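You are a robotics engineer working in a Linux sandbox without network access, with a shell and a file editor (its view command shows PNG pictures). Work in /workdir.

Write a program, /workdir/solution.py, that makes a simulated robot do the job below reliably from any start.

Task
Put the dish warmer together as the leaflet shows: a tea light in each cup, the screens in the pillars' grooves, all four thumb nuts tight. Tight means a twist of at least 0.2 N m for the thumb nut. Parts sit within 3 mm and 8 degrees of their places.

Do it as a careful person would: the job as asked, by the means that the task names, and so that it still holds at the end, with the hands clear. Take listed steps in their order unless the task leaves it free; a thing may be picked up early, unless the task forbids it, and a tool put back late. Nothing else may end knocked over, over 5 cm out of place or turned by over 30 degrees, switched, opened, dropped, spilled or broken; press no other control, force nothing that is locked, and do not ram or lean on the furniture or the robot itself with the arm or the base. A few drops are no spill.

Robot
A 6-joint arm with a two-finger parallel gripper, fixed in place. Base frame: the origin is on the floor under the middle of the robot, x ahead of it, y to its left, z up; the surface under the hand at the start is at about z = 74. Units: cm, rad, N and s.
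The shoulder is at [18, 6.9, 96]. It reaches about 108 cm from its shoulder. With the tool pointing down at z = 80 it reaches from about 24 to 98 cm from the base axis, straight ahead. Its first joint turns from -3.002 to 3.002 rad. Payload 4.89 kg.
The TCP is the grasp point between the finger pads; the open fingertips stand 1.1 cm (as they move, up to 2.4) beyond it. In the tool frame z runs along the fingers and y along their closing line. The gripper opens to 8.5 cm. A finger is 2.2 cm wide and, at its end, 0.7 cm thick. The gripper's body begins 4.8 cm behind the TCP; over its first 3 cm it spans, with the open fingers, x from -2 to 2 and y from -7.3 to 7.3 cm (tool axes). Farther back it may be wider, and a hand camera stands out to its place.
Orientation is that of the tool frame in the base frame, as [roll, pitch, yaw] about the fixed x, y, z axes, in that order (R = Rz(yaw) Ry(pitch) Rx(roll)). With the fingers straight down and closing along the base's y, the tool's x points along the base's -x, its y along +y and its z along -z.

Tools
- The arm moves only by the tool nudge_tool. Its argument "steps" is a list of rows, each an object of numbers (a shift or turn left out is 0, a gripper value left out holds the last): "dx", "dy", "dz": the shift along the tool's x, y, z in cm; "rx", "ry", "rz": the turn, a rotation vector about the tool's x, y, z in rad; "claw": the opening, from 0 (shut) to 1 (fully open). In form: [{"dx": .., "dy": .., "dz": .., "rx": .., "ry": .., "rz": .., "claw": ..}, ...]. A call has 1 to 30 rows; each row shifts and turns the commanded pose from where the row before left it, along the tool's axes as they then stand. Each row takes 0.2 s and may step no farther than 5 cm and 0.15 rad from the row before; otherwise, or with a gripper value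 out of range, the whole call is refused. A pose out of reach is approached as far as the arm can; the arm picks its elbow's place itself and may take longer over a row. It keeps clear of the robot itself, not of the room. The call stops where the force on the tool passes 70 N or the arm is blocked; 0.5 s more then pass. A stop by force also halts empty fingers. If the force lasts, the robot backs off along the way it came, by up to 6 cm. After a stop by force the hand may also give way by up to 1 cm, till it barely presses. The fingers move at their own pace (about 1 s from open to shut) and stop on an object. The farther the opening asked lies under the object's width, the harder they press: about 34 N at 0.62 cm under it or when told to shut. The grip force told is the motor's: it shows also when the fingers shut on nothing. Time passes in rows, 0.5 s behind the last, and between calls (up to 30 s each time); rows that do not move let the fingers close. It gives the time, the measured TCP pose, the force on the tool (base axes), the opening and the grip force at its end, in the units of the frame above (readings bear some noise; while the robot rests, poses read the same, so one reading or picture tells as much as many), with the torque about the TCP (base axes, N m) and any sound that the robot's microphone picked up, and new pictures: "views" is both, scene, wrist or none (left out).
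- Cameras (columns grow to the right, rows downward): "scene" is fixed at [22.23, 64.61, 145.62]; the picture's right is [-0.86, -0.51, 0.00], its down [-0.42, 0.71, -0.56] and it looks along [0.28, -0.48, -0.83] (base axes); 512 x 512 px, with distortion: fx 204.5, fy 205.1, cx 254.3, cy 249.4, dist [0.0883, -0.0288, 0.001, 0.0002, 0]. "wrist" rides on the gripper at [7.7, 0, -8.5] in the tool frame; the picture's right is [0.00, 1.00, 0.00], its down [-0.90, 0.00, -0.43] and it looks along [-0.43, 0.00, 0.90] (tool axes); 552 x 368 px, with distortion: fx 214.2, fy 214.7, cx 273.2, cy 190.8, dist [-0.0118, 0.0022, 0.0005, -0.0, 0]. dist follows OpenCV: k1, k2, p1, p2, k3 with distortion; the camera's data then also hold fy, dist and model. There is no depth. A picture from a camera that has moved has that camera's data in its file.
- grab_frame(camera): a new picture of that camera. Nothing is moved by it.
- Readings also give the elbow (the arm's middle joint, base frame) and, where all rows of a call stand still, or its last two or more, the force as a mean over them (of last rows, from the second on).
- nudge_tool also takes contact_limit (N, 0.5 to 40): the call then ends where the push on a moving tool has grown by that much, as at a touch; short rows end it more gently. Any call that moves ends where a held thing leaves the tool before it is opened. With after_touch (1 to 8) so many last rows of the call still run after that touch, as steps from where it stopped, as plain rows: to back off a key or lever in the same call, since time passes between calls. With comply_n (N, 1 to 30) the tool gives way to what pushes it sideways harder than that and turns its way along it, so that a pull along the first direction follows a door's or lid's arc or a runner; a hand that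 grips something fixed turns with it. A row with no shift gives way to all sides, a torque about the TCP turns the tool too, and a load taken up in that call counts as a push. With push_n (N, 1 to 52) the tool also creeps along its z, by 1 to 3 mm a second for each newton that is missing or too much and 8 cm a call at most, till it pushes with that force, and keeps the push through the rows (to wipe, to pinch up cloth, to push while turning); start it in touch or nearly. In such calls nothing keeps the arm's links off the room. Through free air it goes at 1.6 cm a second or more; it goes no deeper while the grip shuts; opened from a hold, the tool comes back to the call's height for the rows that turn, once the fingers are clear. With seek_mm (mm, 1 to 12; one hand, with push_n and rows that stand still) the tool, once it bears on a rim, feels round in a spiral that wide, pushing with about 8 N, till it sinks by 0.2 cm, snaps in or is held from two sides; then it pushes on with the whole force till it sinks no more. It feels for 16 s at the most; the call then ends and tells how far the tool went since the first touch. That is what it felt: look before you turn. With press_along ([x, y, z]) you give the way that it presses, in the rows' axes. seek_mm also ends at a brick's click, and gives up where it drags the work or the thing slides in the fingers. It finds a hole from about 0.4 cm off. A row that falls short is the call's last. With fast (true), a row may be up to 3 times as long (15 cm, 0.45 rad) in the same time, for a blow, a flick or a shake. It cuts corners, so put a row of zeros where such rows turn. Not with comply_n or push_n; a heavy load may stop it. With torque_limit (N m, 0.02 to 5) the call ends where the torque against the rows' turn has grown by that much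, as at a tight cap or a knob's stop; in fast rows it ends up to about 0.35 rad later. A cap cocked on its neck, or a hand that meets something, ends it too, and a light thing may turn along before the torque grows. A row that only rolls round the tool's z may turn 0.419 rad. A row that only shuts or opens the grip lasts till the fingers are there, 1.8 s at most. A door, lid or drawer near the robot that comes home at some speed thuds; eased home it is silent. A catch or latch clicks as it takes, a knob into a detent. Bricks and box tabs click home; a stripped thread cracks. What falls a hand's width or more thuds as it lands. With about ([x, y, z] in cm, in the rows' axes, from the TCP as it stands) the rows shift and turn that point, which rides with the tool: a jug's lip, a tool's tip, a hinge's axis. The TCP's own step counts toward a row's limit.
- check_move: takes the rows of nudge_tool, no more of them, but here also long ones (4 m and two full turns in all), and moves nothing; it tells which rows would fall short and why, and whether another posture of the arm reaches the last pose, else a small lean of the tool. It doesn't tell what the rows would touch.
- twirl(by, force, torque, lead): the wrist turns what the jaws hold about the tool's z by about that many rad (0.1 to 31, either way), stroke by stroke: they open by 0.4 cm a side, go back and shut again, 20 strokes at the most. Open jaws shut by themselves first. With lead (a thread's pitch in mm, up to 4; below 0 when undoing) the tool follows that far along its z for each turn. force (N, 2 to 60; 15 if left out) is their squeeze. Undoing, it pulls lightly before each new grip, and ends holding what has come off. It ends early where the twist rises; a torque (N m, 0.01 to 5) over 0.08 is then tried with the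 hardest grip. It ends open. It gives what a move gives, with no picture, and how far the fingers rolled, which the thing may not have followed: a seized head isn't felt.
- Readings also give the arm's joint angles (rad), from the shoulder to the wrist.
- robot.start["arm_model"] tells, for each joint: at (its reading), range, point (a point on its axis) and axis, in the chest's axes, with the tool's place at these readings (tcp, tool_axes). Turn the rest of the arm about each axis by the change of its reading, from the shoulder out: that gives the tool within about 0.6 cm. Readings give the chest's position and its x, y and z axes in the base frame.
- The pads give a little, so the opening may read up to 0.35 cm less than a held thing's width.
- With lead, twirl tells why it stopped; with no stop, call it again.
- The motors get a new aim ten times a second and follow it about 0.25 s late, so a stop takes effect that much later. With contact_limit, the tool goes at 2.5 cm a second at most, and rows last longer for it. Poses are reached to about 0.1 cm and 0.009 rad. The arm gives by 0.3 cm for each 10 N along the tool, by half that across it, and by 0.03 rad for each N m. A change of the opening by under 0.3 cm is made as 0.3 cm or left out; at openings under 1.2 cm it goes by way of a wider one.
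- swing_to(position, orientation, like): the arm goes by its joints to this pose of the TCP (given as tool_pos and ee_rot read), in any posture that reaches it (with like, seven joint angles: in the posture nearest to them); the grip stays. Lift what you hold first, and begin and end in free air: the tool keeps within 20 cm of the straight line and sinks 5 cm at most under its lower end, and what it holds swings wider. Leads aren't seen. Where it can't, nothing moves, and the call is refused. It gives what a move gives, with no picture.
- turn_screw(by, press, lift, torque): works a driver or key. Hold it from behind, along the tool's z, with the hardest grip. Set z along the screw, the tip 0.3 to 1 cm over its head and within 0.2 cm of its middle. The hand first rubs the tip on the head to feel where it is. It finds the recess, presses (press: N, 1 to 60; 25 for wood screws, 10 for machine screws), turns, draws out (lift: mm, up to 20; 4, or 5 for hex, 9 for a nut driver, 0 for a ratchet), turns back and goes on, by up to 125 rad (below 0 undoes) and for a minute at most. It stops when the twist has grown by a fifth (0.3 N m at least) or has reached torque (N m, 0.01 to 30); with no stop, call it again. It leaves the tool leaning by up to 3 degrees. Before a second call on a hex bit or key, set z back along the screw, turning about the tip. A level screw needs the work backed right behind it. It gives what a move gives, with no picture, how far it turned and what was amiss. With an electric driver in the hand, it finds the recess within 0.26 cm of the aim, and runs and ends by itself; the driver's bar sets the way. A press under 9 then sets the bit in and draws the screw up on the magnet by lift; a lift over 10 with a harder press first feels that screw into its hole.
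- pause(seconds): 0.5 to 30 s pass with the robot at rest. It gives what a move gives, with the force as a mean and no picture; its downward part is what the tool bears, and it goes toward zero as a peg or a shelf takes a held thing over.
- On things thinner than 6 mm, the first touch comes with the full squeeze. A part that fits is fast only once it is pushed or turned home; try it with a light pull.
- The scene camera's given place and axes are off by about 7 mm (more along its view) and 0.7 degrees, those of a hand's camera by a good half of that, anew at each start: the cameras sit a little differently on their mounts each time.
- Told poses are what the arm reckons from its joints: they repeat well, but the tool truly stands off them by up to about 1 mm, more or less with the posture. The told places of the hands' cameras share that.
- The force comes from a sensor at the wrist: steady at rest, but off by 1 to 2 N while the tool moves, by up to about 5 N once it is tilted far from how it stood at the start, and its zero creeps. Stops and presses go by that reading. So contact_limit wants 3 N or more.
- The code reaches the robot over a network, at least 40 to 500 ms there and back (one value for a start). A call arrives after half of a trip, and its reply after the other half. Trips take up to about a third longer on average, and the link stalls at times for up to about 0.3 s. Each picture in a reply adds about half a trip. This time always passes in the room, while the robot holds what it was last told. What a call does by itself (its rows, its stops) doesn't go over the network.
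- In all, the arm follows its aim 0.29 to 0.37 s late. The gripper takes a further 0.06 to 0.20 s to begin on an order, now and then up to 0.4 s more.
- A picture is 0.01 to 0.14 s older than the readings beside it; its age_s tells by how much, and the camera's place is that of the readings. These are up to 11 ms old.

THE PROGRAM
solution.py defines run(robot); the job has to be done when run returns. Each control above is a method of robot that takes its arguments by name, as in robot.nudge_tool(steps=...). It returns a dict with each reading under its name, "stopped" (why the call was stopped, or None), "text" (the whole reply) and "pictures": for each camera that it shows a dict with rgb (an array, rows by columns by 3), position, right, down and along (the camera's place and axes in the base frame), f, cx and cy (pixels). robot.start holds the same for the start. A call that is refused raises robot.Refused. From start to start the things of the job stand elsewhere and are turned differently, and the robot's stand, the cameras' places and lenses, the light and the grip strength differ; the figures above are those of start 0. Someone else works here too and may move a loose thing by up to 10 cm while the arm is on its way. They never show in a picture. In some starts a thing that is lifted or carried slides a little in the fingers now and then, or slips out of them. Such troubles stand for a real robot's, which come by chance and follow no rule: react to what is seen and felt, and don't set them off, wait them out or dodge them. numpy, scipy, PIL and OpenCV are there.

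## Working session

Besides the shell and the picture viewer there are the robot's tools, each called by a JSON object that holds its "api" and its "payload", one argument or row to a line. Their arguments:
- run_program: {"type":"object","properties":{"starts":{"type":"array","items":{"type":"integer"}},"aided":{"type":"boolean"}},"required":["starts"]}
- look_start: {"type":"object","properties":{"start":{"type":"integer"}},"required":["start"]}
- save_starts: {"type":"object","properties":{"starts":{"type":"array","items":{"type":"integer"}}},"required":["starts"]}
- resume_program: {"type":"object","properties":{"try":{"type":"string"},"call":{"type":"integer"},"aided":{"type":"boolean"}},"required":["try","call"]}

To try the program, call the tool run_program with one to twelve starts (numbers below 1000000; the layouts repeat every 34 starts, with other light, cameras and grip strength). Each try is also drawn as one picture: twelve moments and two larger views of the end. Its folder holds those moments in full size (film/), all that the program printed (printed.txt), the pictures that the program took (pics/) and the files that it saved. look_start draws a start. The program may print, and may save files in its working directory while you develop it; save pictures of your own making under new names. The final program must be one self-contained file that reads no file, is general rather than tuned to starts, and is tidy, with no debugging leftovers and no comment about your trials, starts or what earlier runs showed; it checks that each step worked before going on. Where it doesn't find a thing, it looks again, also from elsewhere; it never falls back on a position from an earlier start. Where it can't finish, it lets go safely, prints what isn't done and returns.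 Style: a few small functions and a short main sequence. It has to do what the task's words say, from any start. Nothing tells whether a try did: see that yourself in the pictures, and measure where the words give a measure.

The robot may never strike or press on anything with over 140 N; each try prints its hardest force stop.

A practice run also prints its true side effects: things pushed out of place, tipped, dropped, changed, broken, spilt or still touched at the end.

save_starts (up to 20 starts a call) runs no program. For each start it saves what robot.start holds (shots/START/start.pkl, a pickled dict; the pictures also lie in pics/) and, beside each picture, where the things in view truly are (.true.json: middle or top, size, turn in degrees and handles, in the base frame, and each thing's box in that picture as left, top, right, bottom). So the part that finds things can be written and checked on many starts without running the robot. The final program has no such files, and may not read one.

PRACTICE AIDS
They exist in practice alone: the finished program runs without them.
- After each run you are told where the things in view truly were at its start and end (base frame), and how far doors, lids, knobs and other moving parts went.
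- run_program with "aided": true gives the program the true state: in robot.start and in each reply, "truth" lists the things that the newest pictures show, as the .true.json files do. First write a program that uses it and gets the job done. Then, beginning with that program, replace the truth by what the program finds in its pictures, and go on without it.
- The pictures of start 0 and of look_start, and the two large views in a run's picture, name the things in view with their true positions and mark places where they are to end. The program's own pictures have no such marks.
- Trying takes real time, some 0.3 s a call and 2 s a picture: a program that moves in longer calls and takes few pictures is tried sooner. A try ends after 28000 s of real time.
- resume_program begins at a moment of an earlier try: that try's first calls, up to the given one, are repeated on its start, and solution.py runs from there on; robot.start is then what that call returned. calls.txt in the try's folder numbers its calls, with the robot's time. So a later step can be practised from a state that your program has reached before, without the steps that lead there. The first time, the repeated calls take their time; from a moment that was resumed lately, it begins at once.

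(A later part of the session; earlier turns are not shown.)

```bash
cd /workdir; wc -l dev/src/*.py; cat dev/src/a_geom.py dev/src/b_arm.py dev/src/c_parts.py
```

```text
   82 dev/src/a_geom.py
  158 dev/src/b_arm.py
  201 dev/src/c_parts.py
  149 dev/src/d_view.py
  111 dev/src/e_find.py
  270 dev/src/f_bench.py
  214 dev/src/g_hand.py
  301 dev/src/h_job.py
 1486 total
"""Puts the dish warmer together: cups, tea lights, pillars, screens, grate and thumb nuts.

Lengths are in cm and angles in rad. A pose is a 4 x 4 matrix in the robot's base frame. The origin
of a part is the middle of its underside (of a pillar: the middle of the bore), with z up.
"""
import itertools
import math

import cv2
import numpy as np
from scipy.spatial.transform import Rotation

TABLE = 74.0
UP = np.array([0.0, 0.0, 1.0])
SIGNS = list(itertools.product((1, -1), repeat=2))


class Trouble(Exception):
    """A step did not work out; the message tells what was seen or felt."""


# ---------------------------------------------------------------- poses

def pose(place=(0, 0, 0), turn=(0, 0, 0)):
    matrix = np.eye(4)
    matrix[:3, :3] = cv2.Rodrigues(np.array(turn, float))[0]
    matrix[:3, 3] = place
    return matrix


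def upright(x, y, z, yaw=0.0):
    return pose((x, y, z), (0, 0, yaw))


def shifted(frame, by):
    return pose(by) @ frame


def raised(frame, by):
    return shifted(frame, by * UP)


def inverse(frame):
    return np.linalg.inv(frame)


def carry(frame, points):
    return np.asarray(points) @ frame[:3, :3].T + frame[:3, 3]


def turn_of(frame):
    return Rotation.from_matrix(frame[:3, :3]).as_rotvec()


def yaw_of(frame):
    return math.atan2(frame[1, 0], frame[0, 0])


def wrap(angle, period=2 * math.pi):
    return (angle + period / 2) % period - period / 2


def heading(yaw):
    return np.array([math.cos(yaw), math.sin(yaw), 0.0])


def apart(a, b):
    """Level distance between two poses."""
    return math.dist(a[:2, 3], b[:2, 3])


def hand_pose(place, yaw, lean=(0, 0, 0)):
    """The tool pointing down with its camera facing along yaw, the fingertips swung out by lean."""
    return pose(place, np.cross(lean, UP)) @ pose(turn=yaw * UP) @ np.diag([-1.0, 1, -1, 1])


def yaw_and_lean(tool):
    out = tool[:3, 2] * (1, 1, 0)
    lean = out / np.sinc(math.acos(np.clip(-tool[2, 2], -1, 1)) / math.pi)
    level = pose(turn=np.cross(UP, lean)) @ tool
    return math.atan2(-level[1, 0], -level[0, 0]), lean


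# ---------------------------------------------------------------- the arm

SHOULDER = np.array([6.0, 0.0, 96.0])
SIDE_OFFSET, WRIST_LINK, HAND_LENGTH, STRETCH = 13.4, 10.04, 24.18, 81.7
FULL_OPENING = 8.5


def azimuth(place):
    return math.atan2(place[1] - SHOULDER[1], place[0] - SHOULDER[0])


def posture(tool):
    """First and last joint angle, the reach left over, and the middles of the wrist's housings."""
    wrist = tool[:3, 3] - HAND_LENGTH * tool[:3, 2]
    first = azimuth(wrist) - math.asin(min(1, SIDE_OFFSET / math.dist(wrist[:2], SHOULDER[:2])))
    side = heading(first + math.pi / 2)
    link = np.cross(tool[:3, 2], side)
    link /= np.linalg.norm(link)
    knuckle = wrist - WRIST_LINK * link
    forearm = knuckle - SIDE_OFFSET * side
    last = math.atan2(-link @ tool[:3, 1], -link @ tool[:3, 0])
    return first, -last, STRETCH - math.dist(forearm, SHOULDER), np.array([wrist, knuckle, forearm])


def reachable(*tools, spare=0.6):
    return all(abs(last) < 2.95 and spare < left < 58 and housings[:, 2].min() > TABLE + 8
               for _, last, left, housings in map(posture, tools))


def straight_way(start, goal, step=4.5):
    """Poses from start to goal, turning the way that the last joint's range allows."""
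    (yaw, lean), (end_yaw, end_lean) = yaw_and_lean(start), yaw_and_lean(goal)
    (first, last), (end_first, end_last) = posture(start)[:2], posture(goal)[:2]
    swing = end_first - first - end_last + last
    swing += wrap(end_yaw - yaw - swing)
    shift = goal[:3, 3] - start[:3, 3]
    count = math.ceil(max(np.linalg.norm(shift) / step, 0.5,
                          math.hypot(swing, 1.3 * np.linalg.norm(end_lean - lean)) / 0.135))
    return [hand_pose(start[:3, 3] + s * shift, yaw + s * swing, lean + s * (end_lean - lean))
            for s in np.linspace(0, 1, count + 1)]


def tip_depth(opening):
    """How far the fingertips stand beyond the TCP."""
    return float(np.interp(opening, (2.7, 3.8, 4.8, 6.5, 7.5, 8.5), (2.42, 2.3, 2.14, 1.8, 1.5, 1.11)))


def hand_boxes(opening):
    """Boxes round the fingers, their links, the body and the camera, in the tool frame."""
    half, tip = opening / 2, tip_depth(opening)
    finger = [((-1.1, half, tip - 3.9), (1.1, half + 0.9, tip)),
              ((-1.4, half + 0.3, tip - 4.5), (1.4, half + 1.5, tip - 0.9)),
              ((-1.9, half, -5.5), (1.9, min(half + 4.0, 7.3), tip - 3.6))]
    mirrored = [((lo[0], -hi[1], lo[2]), (hi[0], -lo[1], hi[2])) for lo, hi in finger]
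    body = [((-2, -7.3, -9), (2, 7.3, -4.8)), ((-6, -4, -22), (4, 4, -7)), ((4, -2.3, -12), (10.3, 2.3, -7.2))]
    return np.array(finger + mirrored + body)


def lowest(tool, boxes):
    """The height of the lowest corner of boxes in the tool frame."""
    return tool[2, 3] + (boxes * tool[2, :3]).min(1).sum(1).min()


def clearance(tool, boxes, cloud):
    """How far the hand's boxes and the wrist stay from a cloud of points and from the arm's inner
    limits; below 0 out of reach."""
    if not reachable(tool):
        return -1.0
    left, housings = posture(tool)[2:]
    local = carry(inverse(tool), cloud)
    local = local[(abs(local) < abs(boxes).max((0, 1)) + 3).all(1), None]
    outside = np.maximum(np.maximum(boxes[:, 0] - local, local - boxes[:, 1]), 0)
    wrist = np.linalg.norm(cloud[cloud[:, 2] > TABLE + 3, None] - housings, axis=2)
    return min(np.linalg.norm(outside, axis=2).min(initial=3), wrist.min(initial=10) - 7, (58 - left) / 3)


class Arm:
    """Moves the tool to absolute poses. The robot takes steps from its last aim and does not tell
    that aim, so it is estimated from the readings."""

    def __init__(self, robot):
        self.robot = robot
        self.read(robot.start)
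        self.lose_aim()

    def read(self, reply):
        self.reply = reply
        self.tool = pose(reply["tool_pos"], Rotation.from_euler("xyz", reply["ee_rot"]).as_rotvec())
        self.opening = reply["gripper_width"]
        return reply

    @property
    def load(self):
        """The force and the torque on the tool."""
        return np.r_[self.reply["contact_force"], self.reply["ft_torque"]]

    def lose_aim(self):
        self.aim, self.doubt = self.tool.copy(), np.diag([0.06] * 3 + [0.004] * 3) ** 2

    def track_aim(self, goal):
        """One Kalman step: a wrong idea of the aim's turn shows as a miss that grows with the way."""
        spread = np.eye(6)
        spread[:3, 3:] = np.cross(goal[:3, 3] - self.aim[:3, 3], np.eye(3))
        doubt = spread @ self.doubt @ spread.T + np.diag([0.003] * 3 + [0.0001] * 3) ** 2
        miss = np.r_[self.tool[:3, 3] - goal[:3, 3], turn_of(self.tool @ inverse(goal))]
        if np.linalg.norm(miss[:3]) > 0.7 or np.linalg.norm(miss[3:]) > 0.03:
            return self.lose_aim()
        gain = doubt @ np.linalg.inv(doubt + np.diag([0.04] * 3 + [0.003] * 3) ** 2)
        fix = gain @ miss
        self.aim, self.doubt = pose(turn=fix[3:]) @ goal, doubt - gain @ doubt
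        self.aim[:3, 3] = goal[:3, 3] + fix[:3]

    def move(self, goal, opening=None, step=4.5, look=False, touch=None):
        """Goes straight to goal. With touch (N) it stops at a contact, and tells whether it did."""
        way = straight_way(self.aim, goal, step)
        way += [way[-1]] * (2 if look else 0)
        for i in range(0, len(way) - 1, 30):
            leg = way[i:i + 31]
            rows = [dict(zip(("dx", "dy", "dz", "rx", "ry", "rz"), map(float, [*d[:3, 3], *turn_of(d)])))
                    for d in (inverse(a) @ b for a, b in zip(leg, leg[1:]))]
            if opening is not None:
                rows[0]["claw"] = float(np.clip(opening / FULL_OPENING, 0, 1))
            options = {"contact_limit": touch} if touch else {}
            if look and i + 31 >= len(way):
                options["views"] = "wrist"
            if self.read(self.robot.nudge_tool(steps=rows, **options))["stopped"]:
                return self.stopped(goal, touch)
        if touch:
            self.aim = goal.copy()
        else:
            self.track_aim(goal)
        return False

    def stopped(self, goal, touch):
        why = self.reply["stopped"]
        if not touch or "as much as was asked" not in why:
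            self.lose_aim()
            raise Trouble(why)
        line = goal[:3, 3] - self.aim[:3, 3]
        line /= np.linalg.norm(line)
        self.aim = shifted(self.aim, line * (line @ (self.tool[:3, 3] - self.aim[:3, 3])))
        self.doubt[:3, :3] += np.outer(line, line) * 0.1 ** 2
        return True

    def dial(self, goal, tolerance):
        """Goes to goal until its turn is met; the arm ignores small turns, so it swings away first."""
        for _ in range(8):
            self.move(goal)
            if np.linalg.norm(turn_of(self.tool @ inverse(goal)) * (0.5, 0.5, 1)) < tolerance:
                return
            self.move(goal @ pose(turn=(0, 0, 0.04)))
        self.move(goal)

    def fingers(self, opening, look=False):
        row = {"claw": float(np.clip(opening / FULL_OPENING, 0, 1))}
        self.read(self.robot.nudge_tool(steps=[row, {"dz": 0.0}], **({"views": "wrist"} if look else {})))

# ---------------------------------------------------------------- the parts

PLATE_TOP, RING_HEIGHT, ROD_TOP, CUP_FLOOR, PILLAR_HEIGHT, RAIL = 1.2, 0.5, 9.1, 0.5, 6.2, 0.5
THREAD_PITCH = 1.25
RINGS = (-6.8, 0.0, 6.8)
RODS = [(11.5 * sx, 5.5 * sy) for sx, sy in SIGNS]
BARS = (-6.8, -2.27, 2.27, 6.8)
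ALL_ROUND, LENGTHWISE, CROSSWISE = np.arange(24) * math.pi / 12, (0, math.pi), (math.pi / 2, -math.pi / 2)


def circle(radius, x=0.0, y=0.0):
    angles = np.linspace(0, 2 * math.pi, int(12 + 10 * radius), endpoint=False)
    return (x, y) + radius / math.cos(angles[1] / 2) * np.c_[np.cos(angles), np.sin(angles)]


def oblong(half_x, half_y, x=0.0, y=0.0):
    return (x, y) + np.array([(-1, -1), (1, -1), (1, 1), (-1, 1)]) * (half_x, half_y)


def spread(start, end, count):
    return np.linspace(start, end, 2 * max(1, round(count)) + 1)[1::2]


def prism(outline, low, high, spacing=0.4, posts=3, creases=True):
    """Samples of a prism's edges, posts of them on each upright one. A row holds the point, the
    tangent, the normals of the two faces, and whether the edge shows when both faces do."""
    ends = np.roll(outline, -1, axis=0)
    ways = np.array([heading(math.atan2(y, x)) for x, y in ends - outline])
    outs, rows = np.cross(ways, UP), []
    for start, end, way, out, before in zip(outline, ends, ways, outs, np.roll(outs, 1, axis=0)):
        for point in spread(start, end, max(math.dist(start, end) / spacing, 3 * (len(outline) == 4))):
            rows += [[*point, high, *way, *UP, *out, creases], [*point, low, *way, *-UP, *out, creases]]
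        rows += [[*start, z, *UP, *before, *out, creases and before @ out < 0.5] for z in spread(low, high, posts)]
    return np.array(rows, float)


def rim(outline, z, facing=1):
    """Samples of a hole's edge in a face that looks up (1) or down (-1)."""
    rows = prism(outline, z, z)
    rows = rows[rows[:, 8] == facing]
    rows[:, 9:12] = rows[:, 6:9]
    return rows


def plate_edges():
    """The plate's bevelled top edge, trusted only from well inside, where it hides its own shadow."""
    rows = prism(oblong(13.5, 7.5), 0, PLATE_TOP - 0.13, creases=False)
    rows[:, 11] = 0.24
    return rows[rows[:, 8] == 1]


def screen_edges():
    """A screen's edges. From steeply above only its bright top counts, and the ends of that fourfold."""
    rows = prism(oblong(10.4, 0.15), 0, 4.6, 0.5, 14, False)
    rows[:, [8, 11]] -= 0.5 * (rows[:, [8, 11]] == 0)
    return np.vstack([rows, *[rows[(rows[:, 8] == 1) & (abs(rows[:, 9]) > 0.5)]] * 3])


def block(outline, low, high):
    return [(*outline.min(0), low), (*outline.max(0), high)]


def round_blocks(radius, low, high):
    return [block(oblong(radius * math.cos(a), radius * math.sin(a)), low, high) for a in (0.4, 0.8, 1.2)]


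class Kind:
    """One sort of part.

    edges and blocks are its shape, and period is the turn about z that leaves it the same. It is
    taken as found where the share sure of its edges shows. A pinch is (x, y, the height of the
    fingertips, the hand's yaw, width); it is carried by its pinches and may be dragged by its handles.
    """

    def __init__(self, name, edges, blocks, count=0, colour=None, period=0.0, sure=0.6, pinches=(), handles=()):
        self.name, self.count, self.colour, self.period, self.sure = name, count, colour, period, sure
        self.edges, self.blocks, self.pinches, self.handles = np.vstack(edges), np.array(blocks, float), pinches, handles
        self.points = np.unique(np.vstack([self.edges[:, :3], *self.blocks]), axis=0)
        self.middle = (self.points.min(0) + self.points.max(0)) / 2
        self.size = np.ptp(self.points, axis=0)
        self.large = bool(self.size.max() > 10)


def disc(name, tiers, holes, tips, **more):
    """A round part made of tiers (radius, low, high), the widest first."""
    return Kind(name, [prism(circle(radius), *heights) for radius, *heights in tiers] + holes,
                [box for tier in tiers for box in round_blocks(*tier)],
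                pinches=[(0, 0, tips, yaw, 2 * tiers[0][0]) for yaw in ALL_ROUND], **more)


PILLAR_OUTLINE = np.array([(-1, -1), (1.7, -1), (1.7, -0.23), (1, -0.23), (1, 0.23), (1.7, 0.23), (1.7, 1), (-1, 1)])
GRATE_PRISMS = ([(oblong(13.5, 1.4, y=y), 0, RAIL) for y in (-5.5, 5.5)]
                + [(oblong(0.44, 6.5, x=x), RAIL, 2.3) for x in BARS])
LEAFLET_PRISMS = [(oblong(14 - z / 2.4, 21.5, x=14 + z / 2.4), z, z + 1.5) for z in np.arange(0, 26, 1.5)]

BASE = Kind("base", [plate_edges()] + [prism(circle(0.35, *rod), PLATE_TOP, ROD_TOP, 1, 10, False) for rod in RODS],
            [block(oblong(13.3, 7.3), 0, 1.0)], 1, "dark", math.pi, 0.62,
            handles=[(0, 0, PLATE_TOP + 0.7, yaw, 4.72) for yaw in LENGTHWISE])
CUP = disc("cup", [(2.36, 0, 1.5)], [rim(circle(2.0), 1.5)], count=3, colour="teal", sure=0.6, tips=0.65)
TEA = disc("tea light", [(1.9, 0, 1.8)], [], count=3, colour="pale", sure=0.8, tips=0.7)
NUT = disc("thumb nut", [(1.32, 0.33, 1.5), (0.75, 0, 0.33)], [rim(circle(0.42), 1.5), rim(circle(0.42), 0, -1)],
           count=4, colour="brass", sure=0.75, tips=0.4)
PILLAR = Kind("pillar", [prism(PILLAR_OUTLINE, 0, PILLAR_HEIGHT, 0.3, 9),
                         rim(circle(0.44), PILLAR_HEIGHT), rim(circle(0.44), 0, -1)],
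              [block(oblong(1, 1), 0, PILLAR_HEIGHT)]
              + [block(oblong(0.35, 0.385, 1.35, y), 0, PILLAR_HEIGHT) for y in (-0.615, 0.615)],
              4, "pale", 2 * math.pi, 0.65,
              [(0, 0, 3.3, yaw, 2.0) for yaw in LENGTHWISE] + [(0.35, 0, 3.3, yaw, 2.7) for yaw in CROSSWISE])
SCREEN = Kind("screen", [screen_edges()], [block(oblong(10.4, 0.15), 0, 4.6)],
              2, "copper", math.pi, 0.75, [(-2 * math.cos(yaw), 0, 3.2, yaw, 0.3) for yaw in LENGTHWISE])
GRATE = Kind("grate", [prism(*part, 0.6, 1, False) for part in GRATE_PRISMS] + [rim(circle(0.47, *rod), RAIL) for rod in RODS],
             [block(*part) for part in GRATE_PRISMS], 1, "red", math.pi, 0.68,
             [(0, 0, 1.0, yaw, 5.5) for yaw in CROSSWISE],
             [(x, y, 1.0, yaw, 1.0) for x in BARS[::3] for y in (-2.5, 0, 2.5) for yaw in CROSSWISE]
             + [(*rod, 0.12, yaw, 2.8) for rod in RODS for yaw in LENGTHWISE])
RACK = Kind("rack", [prism(oblong(7, 4), 0, 2.4)], [block(oblong(7, 4), 0, 0.6)])
LEAFLET = Kind("leaflet", [prism(*part, 1.5, 1) for part in LEAFLET_PRISMS], [block(*part) for part in LEAFLET_PRISMS[2::4]])
KINDS = (BASE, GRATE, SCREEN, CUP, NUT, PILLAR, TEA)


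class Rest:
    """One way in which a part can lie on the table: its pose there, the heights at which it shows
    its colour, the turns at which to look for it, and the finer turns to try round each of those."""

    def __init__(self, kind, turn=(0, 0, 0), levels=(1.0,), lift=0.0):
        points = carry(pose(turn=turn), kind.points)
        length, width, height = np.ptp(points, axis=0)
        self.pose, self.levels = pose((lift - points[:, 2].min()) * UP, turn), lift + height * np.array(levels)
        period = kind.period if abs(self.pose[2, 2]) > 0.99 else 2 * math.pi
        self.yaws, self.turns = [0.0], np.arange(0, period + 0.01, 0.2)
        if max(length / width, width / length) > 1.5:
            step = 0.08 if kind.large else 0.2
            self.yaws = np.arange(0, math.pi, step)
            self.turns = (np.arange(0, period, math.pi)[:, None] + np.linspace(-1.1, 1.1, 7) * step).ravel()


FLIPPED, ON_EDGE, ON_BACK, ON_SIDE = (math.pi, 0, 0), (0, math.pi / 2, 0), (0, -math.pi / 2, 0), (math.pi / 2, 0, 0)
UPRIGHT_FACE = (0.3, 0.6, 0.9)
RESTS = {BASE: [Rest(BASE, levels=(0.1,))],
         GRATE: [Rest(GRATE, levels=(0.3,))],
         SCREEN: [Rest(SCREEN, levels=UPRIGHT_FACE, lift=0.6)],
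         CUP: [Rest(CUP, levels=(0.7,)), Rest(CUP, FLIPPED), Rest(CUP, ON_EDGE, UPRIGHT_FACE)],
         TEA: [Rest(TEA), Rest(TEA, ON_EDGE, (0.8,))],
         NUT: [Rest(NUT), Rest(NUT, FLIPPED), Rest(NUT, ON_EDGE, UPRIGHT_FACE)],
         PILLAR: [Rest(PILLAR, turn) for turn in ((0, 0, 0), ON_EDGE, ON_BACK, ON_SIDE)]}


class Thing:
    """One part and where it is believed to be. Its riders sit on it, each at its seat, and move with it."""

    def __init__(self, kind, at):
        self.kind, self.seat, self.held, self.riders = kind, None, False, []
        self.pose = self.home = at

    @property
    def pose(self):
        return self._pose

    @pose.setter
    def pose(self, at):
        self._pose = at
        for rider in self.riders:
            rider.pose = at @ rider.seat

    @property
    def middle(self):
        return carry(self.pose, self.kind.middle)

    @property
    def points(self):
        return carry(self.pose, self.kind.points)

    @property
    def floor(self):
        return self.points[:, 2].min()

    @property
    def up(self):
        """The way up, in the part's own axes."""
        return self.pose[2, :3]

    @property
    def fallen(self):
        return bool(self.up[2] < 0.9)

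    @property
    def sure(self):
        """The share of its edges that must show; fewer do on a part that has fallen over."""
        return 0.5 if self.fallen else self.kind.sure

    def turned_over(self):
        return Thing(self.kind, self.pose @ pose(self.kind.size[2] * UP, FLIPPED))

    def gap(self, points):
        """How far the points lie outside the thing's bounds, seen from above."""
        level = np.array(points, float)
        level[..., 2] = self.middle[2]
        outside = abs(carry(inverse(self.pose), level) - self.kind.middle) - self.kind.size / 2
        return np.linalg.norm(np.maximum(outside, 0), axis=-1)
```

```bash
cd /workdir; cat dev/src/d_view.py dev/src/e_find.py
```

```text
# ---------------------------------------------------------------- pictures

def ramp(value, zero, one):
    return np.clip((value - zero) / (one - zero), 0, 1)


def sample(image, pixels):
    flat = np.asarray(pixels, np.float32).reshape(-1, pixels.shape[-2], 2)
    found = cv2.remap(image, flat, None, cv2.INTER_LINEAR)
    return found.reshape(pixels.shape[:-1] + image.shape[2:])


def colour_masks(log, clear):
    """How well each pixel matches each colour, judged against the pale blue of the table."""
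    def shades(image):
        return image[..., 0] - image[..., 2], image[..., 1] - image[..., ::2].mean(-1), image.mean(-1)
    warm, green, light = shades(log)
    blue = (clear > 0) & (abs(warm + 0.3) < 0.24) & (abs(green - 0.03) < 0.1)
    table = np.median(log[blue], axis=0) if blue.sum() > 500 else np.median(log[clear > 0], axis=0) + (-0.1, 0, 0.1)
    warm, green, light = shades(log - table)
    return {"table": ramp(abs(warm), 0.17, 0.1) * ramp(abs(green), 0.12, 0.07),
            "teal": ramp(warm, 0.05, -0.15) * ramp(green, 0.08, 0.18),
            "pale": ramp(warm, 0.07, 0.16) * ramp(warm, 0.8, 0.6) * ramp(light, -0.5, -0.25),
            "brass": ramp(warm, 0.45, 0.8) * ramp(green, -0.05, 0.08),
            "copper": ramp(warm, 0.7, 1.1) * ramp(green, -0.35, -0.2),
            "red": ramp(warm, 0.7, 1.1) * ramp(green, -0.2, -0.35),
            "dark": ramp(light, -0.3, -0.6) * ramp(warm, 0.12, 0.22) * ramp(warm, 1.0, 0.8)}


def edge_field(log):
    """The strength of the edge at each pixel, as a vector at twice the angle of its normal."""
    slope = (cv2.Sobel(log, cv2.CV_32F, 1, 0) + 1j * cv2.Sobel(log, cv2.CV_32F, 0, 1)) / 8
    doubled = (slope * slope).mean(2)
    doubled /= abs(doubled) + 0.03 ** 2
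    return np.dstack([doubled.real, doubled.imag]).astype(np.float32)


class View:
    """A picture of the wrist camera. mount is the camera's true pose relative to the told one."""

    def __init__(self, picture, tool, opening, mount):
        self.picture, self.tool = picture, tool
        self.told = pose(picture["position"])
        self.told[:3, :3] = Rotation.from_matrix(np.c_[picture["right"], picture["down"], picture["along"]]).as_matrix()
        self.camera = self.told @ mount
        rgb = picture["rgb"].astype(np.float32)
        self.light = (rgb / 255) ** 2.2
        self.clear = np.zeros(rgb.shape[:2], np.float32)
        self.clear[3:-3, 3:-3] = 1
        for box in hand_boxes(opening)[:7]:
            corners = self.project(carry(tool, list(itertools.product(*box.T))))
            cv2.fillConvexPoly(self.clear, cv2.convexHull(corners.round().astype(np.int32)), 0)
        log = np.log(cv2.GaussianBlur(rgb, (0, 0), 0.8) + 6)
        self.masks, self.field = colour_masks(log, self.clear), edge_field(log)

    def project(self, points, camera=None):
        local = carry(inverse(self.camera if camera is None else camera), points)
        x, y = (local[..., i] / np.maximum(local[..., 2], 0.01) for i in (0, 1))
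        k1, k2, p1, p2, k3 = self.picture["dist"]
        r = np.minimum(x * x + y * y, 4)
        radial = 1 + r * (k1 + r * (k2 + r * k3))
        bent = np.stack([x * radial + 2 * p1 * x * y + p2 * (r + 2 * x * x),
                         y * radial + 2 * p2 * x * y + p1 * (r + 2 * y * y)], -1)
        return bent * (self.picture["f"], self.picture["fy"]) + (self.picture["cx"] - 0.5, self.picture["cy"] - 0.5)

    def hidden(self, points, things):
        """Which points lie behind a block of one of the things."""
        covered = np.zeros(len(points), bool)
        for thing in things:
            to_part = inverse(thing.pose)
            start = carry(to_part, points)[:, None]
            ray = carry(to_part, self.camera[:3, 3]) - start + 1e-9
            low, high = ((thing.kind.blocks[:, i] + inset - start) / ray for i, inset in ((0, 0.04), (1, -0.04)))
            enter, leave = np.minimum(low, high).max(2), np.maximum(low, high).min(2)
            covered |= ((enter < leave) & (leave > 0) & (enter < 1)).any(1)
        return covered

    def outline(self, thing):
        """Points on the edges that face the camera, each with a second point a little along its edge.
        Edges at the thing's foot are lost in the shadow there."""
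        edges = thing.kind.edges
        eye = carry(inverse(thing.pose), self.camera[:3, 3]) - edges[:, :3]
        first, second = ((eye * edges[:, i:i + 3]).sum(1) > 0 for i in (6, 9))
        edges = edges[(first != second) | (first & second & (edges[:, 12] > 0))]
        pairs = carry(thing.pose, np.stack([edges[:, :3], edges[:, :3] + 0.01 * edges[:, 3:6]], 1))
        return pairs[thing.held | (pairs[:, 0, 2] > thing.floor + 0.4)]

    def edges(self, thing, others=()):
        """The edge samples of the thing and its riders in this picture: points, their normals in
        the picture, and the share of them that nothing else covers."""
        pairs = np.vstack([self.outline(thing), *(self.outline(rider)[::3] for rider in thing.riders)])
        pairs = pairs[~self.hidden(pairs[:, 0], [thing, *thing.riders])]
        points, pixels = pairs[:, 0], self.project(pairs)
        tangents = pixels[:, 1] - pixels[:, 0]
        normals = tangents[:, ::-1] * (1, -1) / (np.linalg.norm(tangents, axis=1, keepdims=True) + 1e-9)
        shown = (sample(self.clear, pixels[:, 0]) > 0.9) & ~self.hidden(points, others)
        return points[shown], normals[shown], shown.mean()

    def nearest_edges(self, pixels, normals, reach):
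        """For each pixel, how far along its normal the likeliest edge lies, and that edge's contrast."""
        steps = np.arange(-reach - 1, reach + 1.01, 0.25)
        lines = pixels[:, None] + steps[:, None] * normals[:, None]
        along = (normals[:, ::-1] * (1, -1))[:, None]
        profile = sum(sample(self.light, lines + k * along) for k in (-1, 0, 1)) / 3
        profile = cv2.GaussianBlur(profile, (5, 1), 1.2)
        slope = np.linalg.norm(profile[:, 4:] - profile[:, :-4], axis=2)
        contrast = (slope / (np.linalg.norm(profile[:, 2:-2], axis=2) + 0.03))[:, 1:-1]
        before, here, after = slope[:, :-2], slope[:, 1:-1], slope[:, 2:]
        contrast = contrast * ((here >= after) & (here > before))
        offsets = steps[3:-3] + 0.125 * (after - before) / np.maximum(2 * here - before - after, 1e-6)
        best = np.arange(len(pixels)), np.argmax(contrast * np.exp(-(steps[3:-3] / reach) ** 2), axis=1)
        return np.clip(offsets[best], -reach, reach), contrast[best]


def nudged(frame, change):
    """The motion that shifts and turns by change, in the axes of frame."""
    return frame @ pose(change[:3], change[3:]) @ inverse(frame)


def fit(thing, views, frame, doubt, others=(), mount_doubt=(0,) * 6, reaches=(3, 2, 1.5)):
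    """Moves the thing so that its edges lie on those in the pictures. doubt is how far it may shift
    and turn in the axes of frame. With mount_doubt the camera's mount is corrected too."""
    doubt = np.r_[doubt, mount_doubt]
    probes = np.diag(doubt)[doubt > 0] * 1e-3
    start, cameras, total = thing.pose, [view.camera for view in views], np.zeros(len(probes))
    for reach in reaches:
        found = []
        for view in views:
            points, normals, _ = view.edges(thing, others)
            if len(points):
                pixels = view.project(points)
                moves = [view.project(carry(nudged(frame, p[:6]), points), view.camera @ pose(p[6:9], p[9:])) - pixels
                         for p in probes]
                found.append(np.c_[(*view.nearest_edges(pixels, normals, reach), (moves * normals).sum(2).T * 1e3)])
        if not found:
            return
        found = np.vstack(found)
        offsets, contrast, slopes = found[:, 0], found[:, 1], found[:, 2:]
        step = np.zeros(len(probes))
        for width in np.geomspace(reach, 0.5, 6):
            weights = ramp(contrast, 0.03, 0.2) / (1 + ((offsets - slopes @ step) / width) ** 2) ** 2 / 0.5 ** 2
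            step = np.linalg.solve(slopes.T * weights @ slopes + np.eye(len(step)), slopes.T * weights @ offsets - total)
        total += step
        change = total @ probes * 1e3
        thing.pose = nudged(frame, change[:6]) @ start
        for view, camera in zip(views, cameras):
            view.camera = camera @ pose(change[6:9], change[9:])


# ---------------------------------------------------------------- finding parts in a picture

CELL = 0.3


def footprint(thing):
    """The thing's outline from above, as a picture centred on its middle."""
    half = int(np.linalg.norm(thing.kind.size) / 2 / CELL) + 5
    shape = np.zeros((2 * half + 1,) * 2, np.uint8)
    for box in thing.kind.blocks:
        corners = (carry(thing.pose, list(itertools.product(*box.T))) - thing.middle)[:, :2] / CELL + half
        cv2.fillConvexPoly(shape, cv2.convexHull(corners.round().astype(np.int32)), 1)
    return shape


def guesses(view, kind, rest, centre, span):
    """Poses within span of centre at which the picture has the kind's colour in the kind's outline,
    each with how well it does, the best first."""
    steps = np.arange(-span - kind.size.max() / 2, span + kind.size.max() / 2, CELL)
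    cells = np.dstack([*np.meshgrid(centre[0] + steps, centre[1] + steps), np.zeros((len(steps),) * 2)])
    levels = [view.project(cells + (TABLE + z) * UP) for z in rest.levels]
    clear = np.min([sample(view.clear, pixels) for pixels in levels], axis=0)
    colour = np.min([sample(view.masks[kind.colour], pixels) for pixels in levels], axis=0) * clear
    if colour.sum() < 10:
        return []
    things, scores = [Thing(kind, upright(0, 0, TABLE, yaw) @ rest.pose) for yaw in rest.yaws], []
    for thing in things:
        inside = footprint(thing)
        around = cv2.dilate(inside, np.ones((7, 7))) - cv2.dilate(inside, np.ones((3, 3)))
        within, without = (cv2.filter2D(colour, -1, part / part.sum(), borderType=0)
                           / np.maximum(cv2.filter2D(clear, -1, part / part.sum(), borderType=0), 0.6)
                           for part in (inside, around))
        scores.append(within - without)
    score, which = np.max(scores, axis=0), np.argmax(scores, axis=0)
    peaks = np.argwhere((score > 0.2) & (score == cv2.dilate(score, np.ones((9, 9)))))
    peaks = sorted(map(tuple, peaks), key=lambda peak: -score[peak])[:2 * kind.count + 4]
    return [(shifted(things[which[peak]].pose, (cells[peak] - things[which[peak]].middle) * (1, 1, 0)), score[peak])
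            for peak in peaks]


def level_shifts(thing, view, span):
    """A grid of shifts up to span, about a pixel apart."""
    step = np.linalg.norm(thing.middle - view.camera[:3, 3]) / view.picture["f"] * 1.3
    steps = np.linspace(-span, span, 2 * math.ceil(span / step) + 1)
    return np.array(list(itertools.product(steps, steps, [0])))


def sweep(thing, view, shifts, turns=(0,), others=()):
    """Moves the thing by the one of shifts and the one of turns at which most edges agree."""
    start, frame, best = thing.pose, pose(thing.middle), (-1, thing.pose)
    for turn in turns:
        thing.pose = nudged(frame, (0, 0, 0, 0, 0, turn)) @ start
        points, normals, _ = view.edges(thing, others)
        if len(points):
            points, normals = (rows[::len(points) // 200 + 1] for rows in (points, normals))
            doubled = np.c_[normals[:, 0] ** 2 - normals[:, 1] ** 2, 2 * normals.prod(1)]
            scores = (sample(view.field, view.project(points + shifts[:, None])) * doubled).sum(2).mean(1)
            best = max(best, (scores.max(), shifted(thing.pose, shifts[scores.argmax()])), key=lambda b: b[0])
    thing.pose = best[1]


def support(thing, view, others=()):
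    """The share of the thing's visible edges that the picture bears out, and the share visible."""
    points, normals, shown = view.edges(thing, others)
    if len(points) < 8:
        return 0.0, 0.0
    pixels = view.project(points)
    offsets, contrast = view.nearest_edges(pixels, normals, 1.5)
    field = sample(view.field, pixels)
    aligned = np.cos(np.arctan2(field[:, 1], field[:, 0]) - 2 * np.arctan2(normals[:, 1], normals[:, 0]))
    return (ramp(contrast, 0.03, 0.1) * ramp(abs(offsets), 1.3, 0.7) * ramp(aligned, 0.3, 0.7)).mean(), shown


def evidence(thing, view, others=()):
    """How many more of the thing's edge samples show than a bare half."""
    return (support(thing, view, others)[0] - 0.5) * len(view.edges(thing, others)[0])


def on_table(thing, view, others=()):
    """The share of table among what the picture shows round the thing."""
    inside = footprint(thing)
    around = cv2.dilate(inside, np.ones((11, 11))) - cv2.dilate(inside, np.ones((9, 9)))
    cells = (np.argwhere(around)[:, ::-1] - len(inside) // 2) * CELL + thing.middle[:2]
    cells = np.c_[cells, np.full(len(cells), TABLE)]
    pixels = view.project(cells)
    shown = sample(view.clear, pixels) * ~view.hidden(cells, [thing, *others])
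    return sample(view.masks["table"], pixels) @ shown / (shown.sum() + 1)


def wrong_way_up(thing, view, others=()):
    """Tells whether the picture clearly shows the thing the other way up than believed.
    A tea light is alike at both ends but for its wick, a dark speck that fades with distance."""
    if thing.kind is not TEA:
        over = thing.turned_over()
        over.held = thing.held
        return evidence(over, view, others) > evidence(thing, view, others) + 8
    eye = view.camera[:3, 3] - thing.middle
    facing = eye @ thing.pose[:3, 2] / np.linalg.norm(eye)
    grey = cv2.GaussianBlur(view.light.mean(2), (0, 0), 0.6) + 1e-3
    specks = grey / cv2.morphologyEx(grey, cv2.MORPH_CLOSE, np.ones((7, 7)))
    centre = [(x, y, np.sign(facing)) for x, y in itertools.product(np.arange(-0.4, 0.41, 0.05), repeat=2)]
    darkest = sample(specks, view.project(carry(thing.pose, TEA.middle + centre))).min()
    faintest = 0.75 + 0.028 * (np.linalg.norm(eye) - 13)
    return facing > 0.25 and darkest > faintest or facing < -0.25 and darkest < min(faintest, 0.85)


def settle(thing, view, span, turns, others=()):
    """Finds the exact place of a thing that lies about where it is believed to be."""
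    sweep(thing, view, level_shifts(thing, view, span), turns, others)
    fit(thing, [view], pose(thing.middle), (0.5, 0.5, 0, 0, 0, 0.1 * (len(turns) > 1)), others, reaches=(2, 1.5, 1.5))
    return support(thing, view, others)
```

```bash
cd /workdir; cat dev/src/f_bench.py
```

```text
# ---------------------------------------------------------------- the table and what is on it

GROUND = np.dstack([*np.meshgrid(np.arange(150.0), np.arange(-125.0, 125)), np.full((250, 150), TABLE)])
CARRY_HEIGHT = 11.0


def at_ground(chart, points):
    return sample(chart.astype(np.float32), np.atleast_2d(points)[:, :2] - GROUND[0, 0, :2])


def slant(camera, points):
    ray = points - camera[:3, 3]
    return np.linalg.norm(ray[..., :2], axis=-1) / -ray[..., 2]


class Bench:
    """The arm, the things that it has seen, and charts of where it has seen bare table and paper.
    Mirages are sightings of fallen parts that came to nothing."""

    def __init__(self, robot):
        self.robot, self.arm, self.mount, self.calibrated = robot, Arm(robot), np.eye(4), False
        self.things, self.held, self.grip = [], None, None
        self.strayed, self.mirages, self.troubles = set(), [], 0
        self.seen, self.bare, self.white = np.zeros((3, *GROUND.shape[:2]), np.float32)

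    def of(self, kind):
        return [thing for thing in self.things if thing.kind is kind]

    @property
    def base(self):
        return self.of(BASE)[0]

    def seated(self, kind):
        return [thing for thing in self.base.riders if thing.kind is kind]

    def loose(self, kind):
        return [thing for thing in self.of(kind) if thing.seat is None]

    def missing(self, kind):
        return len(self.of(kind)) < kind.count

    def forget(self, thing):
        """Gives a part up as gone; from now on, parts of its kind may lie any way up."""
        self.things.remove(thing)
        self.strayed.add(thing.kind)

    def release(self):
        """Notes that the hand has left its part where it is."""
        if self.held:
            self.held.pose, self.held.held, self.held = self.arm.tool @ self.grip, False, None

    def others(self, *left_out):
        riders = [rider for thing in left_out if thing for rider in thing.riders]
        return [thing for thing in self.things if thing not in left_out and thing not in riders]

    def cloud(self, *left_out):
        points = [thing.points for thing in self.others(self.held, *left_out)]
        return np.vstack(points + [np.zeros((1, 3))])

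    def boxes(self, opening):
        """The boxes of the hand and of what it holds."""
        if not self.held:
            return hand_boxes(opening)
        load = carry(self.grip, self.held.kind.points)
        return np.vstack([hand_boxes(opening), [(load.min(0), load.max(0))]])

    def table(self, with_robot=True):
        """For each cell, how far it lies inside the table as far as seen, or the room round the robot."""
        cells = np.argwhere(cv2.erode(np.uint8(self.bare > 0.7), np.ones((5, 5))))[:, ::-1]
        room = circle(25, *(SHOULDER - GROUND[0, 0])[:2]) if with_robot or not len(cells) else []
        hull = cv2.fillConvexPoly(np.zeros(self.bare.shape, np.uint8), cv2.convexHull(np.int32([*cells, *room])), 1)
        return cv2.distanceTransform(hull, cv2.DIST_L2, 5)

    def view(self):
        pictures = self.arm.reply.get("pictures") or self.robot.grab_frame(camera="wrist")["pictures"]
        if self.held:
            self.held.pose = self.arm.tool @ self.grip
        return View(pictures["wrist"], self.arm.tool, self.arm.opening, self.mount)

    def routes(self, goal, boxes):
        """Ways to goal, the plainest first: straight, or up, across and down."""
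        def aloft(tool, height, radius):
            inward = max(0, math.dist(tool[:2, 3], SHOULDER[:2]) - radius) * heading(azimuth(tool[:3, 3]))
            return shifted(tool, max(0, TABLE + height - lowest(tool, boxes)) * UP - inward)
        if apart(self.arm.aim, goal) < 10 and clearance(self.arm.aim, boxes, self.cloud()) > 0.5:
            yield [goal]
        for height, radius in itertools.product((CARRY_HEIGHT, 16, 22, 29), (120, 86, 80, 68)):
            first, last = (aloft(tool, height, radius) for tool in (self.arm.aim, goal))
            yield [first, last, goal]
            way = straight_way(first, last)
            middle = way[len(way) // 2]
            middle[:2, 3] = (SHOULDER + 50 * heading(azimuth(middle[:3, 3])))[:2]
            yield [first, middle, last, goal]

    def travel(self, goal, opening=None):
        """Takes the hand to goal by a clear way, and returns the picture from there."""
        now, then = self.boxes(self.arm.opening), self.boxes(opening or self.arm.opening)
        cloud = self.cloud()
        wanted = 0.8 * min(2, clearance(self.arm.aim, now, cloud), clearance(goal, then, cloud))
        for route in self.routes(goal, np.vstack([now, then])):
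            legs = [straight_way(a, b, 2)[1:] for a, b in zip([self.arm.aim] + route, route)]
            if all(clearance(tool, now if leg is legs[0] else then, cloud) >= max(wanted, 0)
                   for leg in legs for tool in leg):
                for i, tool in enumerate(route):
                    if tool is goal or not np.allclose(tool, self.arm.aim, atol=0.05) and not np.allclose(tool, goal):
                        self.arm.move(tool, opening if i or tool is goal else None, look=tool is goal)
                return self.view()
        raise Trouble("there is no clear way for the hand")


def chart(bench, view):
    pixels = view.project(GROUND)
    shown = sample(view.clear, pixels) * (slant(view.camera, GROUND) < 1.5)
    bench.seen += shown
    bench.bare += shown * sample(view.masks["table"], pixels)
    bench.white += shown * sample(view.masks["pale"], pixels)


def follow(bench, view, target=None):
    """Corrects the places of the loose parts that the picture shows well, and forgets those that are gone."""
    for thing in bench.others(bench.held):
        kind, before, others = thing.kind, thing.pose, bench.others(thing)
        if thing.seat is None and kind in KINDS[1:] and (thing is target or slant(view.camera, thing.middle) < 1.0):
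            if view.edges(thing, others)[2] > (0.2 if thing is target else 0.7):
                turns = (0, -0.04, 0.04) if kind.period or abs(thing.up[2]) < 0.5 else (0,)
                if settle(thing, view, 1.0 + kind.large, turns, others)[0] < thing.sure - 0.25:
                    thing.pose = before
                    if thing is target or not kind.large:
                        bench.forget(thing)


def sightings(bench, view, kind, centre, span, others):
    """Parts of this kind that the picture shows round centre where none of the others is, the surest first."""
    strayed, found = kind in bench.strayed and [other.kind for other in others].count(kind) < kind.count, []
    for rest in RESTS[kind][:None if strayed else 1]:
        taken = [other for other in others if other.kind in KINDS]
        for guess, likeness in guesses(view, kind, rest, centre, span):
            thing = Thing(kind, guess)
            if (slant(view.camera, thing.middle) > 1.2 or any(other.gap(thing.middle) < 0.8 for other in taken)
                    or thing.fallen and (likeness < 0.62 or at_ground(bench.table(False), thing.middle) < 0.5)):
                continue
            taken += [thing] * kind.large
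            score, shown = settle(thing, view, 1.5 if kind.large else 1.0, rest.turns, others)
            lenient = strayed and not thing.fallen
            if (score > thing.sure - 0.1 * lenient or kind.large and likeness > 0.68) and shown > 0.65:
                if on_table(thing, view, others) > (0.1 if kind is SCREEN else 0.3 if lenient else 0.5):
                    found.append(thing)
    return sorted(found, key=lambda thing: -evidence(thing, view, others))


def identify(bench, view, target):
    """Sees from close by how a part lies that may have fallen."""
    others = bench.others(target)
    for thing in sightings(bench, view, target.kind, target.middle, 2, others)[:1]:
        if target.gap(thing.middle) < 2:
            agrees = thing.pose[:3, 2] @ target.pose[:3, 2] > -0.5
            target.pose = (thing if agrees else thing.turned_over()).pose
    if wrong_way_up(target, view, others):
        target.pose = target.turned_over().pose


def notice(bench, view, target=None):
    """Brings what is known of the table up to date with a picture."""
    if target and target.kind in bench.strayed and not target.kind.large:
        identify(bench, view, target)
    follow(bench, view, target)
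    for kind in KINDS:
        if bench.missing(kind) or not kind.large:
            for thing in sightings(bench, view, kind, view.tool[:3, 3], 40 if bench.missing(kind) else 10, bench.things):
                if all(other.gap(thing.middle) > 0.5 for other in bench.of(kind) + bench.mirages * thing.fallen):
                    bench.things.append(thing)
    screens = bench.loose(SCREEN)
    if len(screens) == 2 and apart(screens[0].pose, screens[1].pose) < 6:
        rack = upright(*(screens[0].middle + screens[1].middle)[:2] / 2, TABLE, yaw_of(screens[0].pose))
        bench.things = bench.others(*bench.of(RACK)) + [Thing(RACK, rack)]


def viewpoints(bench):
    """Poses high over the table, clear of its walls."""
    inside = bench.table()
    for radius, angle, lean in itertools.product((38, 50, 62, 74, 84), np.arange(-1.6, 1.7, 0.16), (-0.25, 0, 0.25)):
        tool = hand_pose((SHOULDER + radius * heading(angle)) * (1, 1, 0) + 104 * UP, angle, lean * heading(angle))
        if reachable(tool) and at_ground(inside, [tool[:3, 3], *posture(tool)[3]]).min() > 13:
            yield tool


def survey(bench, looks=25):
    """Looks down on the table, round the known parts first and ever more steeply.
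    After each look it yields whether it has covered their surroundings."""
    view, cells = bench.view(), GROUND[::3, ::3]
    clear, on_hand = cv2.erode(view.clear, np.ones((25, 25))), inverse(view.tool) @ view.camera

    def slants(tool):
        steep = slant(tool @ on_hand, cells)
        return np.where((sample(clear, view.project(cells, tool @ on_hand)) > 0.5) & (steep < 1.0), steep, 3.0)

    best = slants(view.tool)
    for _ in range(looks):
        chart(bench, view)
        notice(bench, view)
        gaps = [thing.gap(cells) for thing in bench.things if thing.kind in KINDS]
        wanted = np.exp(-(np.min(gaps, axis=0) / 22) ** 2) + 0.02 if gaps else 1
        wanted *= ((bench.table() > 0) | (bench.seen < 0.5))[::3, ::3]
        gains = [(np.sum(wanted * np.maximum(best - slants(tool), 0)), tool) for tool in viewpoints(bench)]
        if not gains:
            raise Trouble("the camera shows no table")
        gain, tool = max(gains, key=lambda option: option[0] / (150 + apart(option[1], view.tool)))
        yield np.sum(wanted * (best - slants(tool) > 1.5)) < 15
        view = bench.travel(tool, FULL_OPENING)
        best = np.minimum(best, slants(tool))


def find_leaflet(bench):
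    """Finds the leaflet's stand by its lower margin, which has table before it and at both ends."""
    paper = (bench.white - bench.bare) / np.maximum(bench.seen, 1)
    offsets = np.dstack([*np.meshgrid(*[np.arange(-28.0, 29)] * 2), np.zeros((57, 57))])
    options = []
    for yaw in azimuth(bench.base.middle) + np.arange(-1.3, 1.3, 0.03):
        x, y = offsets @ heading(yaw), abs(offsets @ heading(yaw + math.pi / 2))
        margin, front, ends = (part / part.sum() for part in (
            (abs(x - 2) < 2) & (y < 21), (abs(x + 2) < 2) & (y < 21), (abs(x - 1.5) < 1.5) & (abs(y - 24) < 3)))
        score = cv2.filter2D(paper, -1, margin - front - 0.5 * ends) * (bench.base.gap(GROUND) < 30)
        options.append((score.max(), upright(*GROUND.reshape(-1, 3)[score.argmax()], yaw)))
    score, place = max(options, key=lambda option: option[0])
    if score > 1:
        bench.things.append(Thing(LEAFLET, place))


def over(bench, place, yaw, height, lean=0.0, aside=0.0):
    """Yields the pose, if there is one, from which the camera faces a place on the table."""
    place = (*place[:2], TABLE + height) + (3 - 22 * lean) * heading(yaw) + aside * heading(yaw + math.pi / 2)
    tools = [hand_pose(place - back * heading(azimuth(place)), yaw, lean * heading(yaw)) for back in range(0, 25, 3)]
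    boxes, cloud = bench.boxes(bench.arm.opening), bench.cloud()
    yield from itertools.islice((tool for tool in tools if clearance(tool, boxes, cloud) > 2), 1)


def look_below(bench):
    """Looks from higher up at the table under the hand."""
    for tool in over(bench, bench.arm.aim[:3, 3], yaw_and_lean(bench.arm.aim)[0], 20):
        notice(bench, bench.travel(tool, FULL_OPENING))


def calibrate(bench):
    """Finds how the camera truly sits on the hand, from views of the base from all sides."""
    base, ahead = bench.base, azimuth(bench.base.middle)
    spots = ((0, 29), (0, 22, 0, 9), (0, 22, 0, -9), (-1.3, 18), (-2.6, 22), (-2.6, 14), (0, 16, 0.3), (0, 14), (1.3, 18), (2.6, 22))
    views = [bench.travel(tool, FULL_OPENING) for turn, *rest in spots for tool in over(bench, base.middle, ahead + turn, *rest)]
    others = bench.others(base)
    for view in views[:1]:
        sweep(base, view, level_shifts(base, view, 2.5), (0, -0.04, 0.04), others)
    for reaches in ((10, 8, 6, 4, 3), (3, 2, 1.5, 1.5)):
        fit(base, views, base.pose, (1, 1, 0, 0, 0, 0.05), others, (0.5, 0.5, 0.5, 0.01, 0.01, 0.01), reaches)
    if len(views) < 5 or np.mean([support(base, view, others)[0] for view in views]) < 0.55:
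        raise Trouble("the views of the base do not agree")
    bench.mount, bench.calibrated, bench.strayed = inverse(views[0].told) @ views[0].camera, True, set()
    for view in views[:3]:
        notice(bench, view)


def get_bearings(bench):
    bench.things = []
    for covered in survey(bench):
        if covered and not any(map(bench.missing, KINDS)):
            break
    if not bench.of(BASE):
        raise Trouble("the base was not found")
    find_leaflet(bench)
    calibrate(bench)
```

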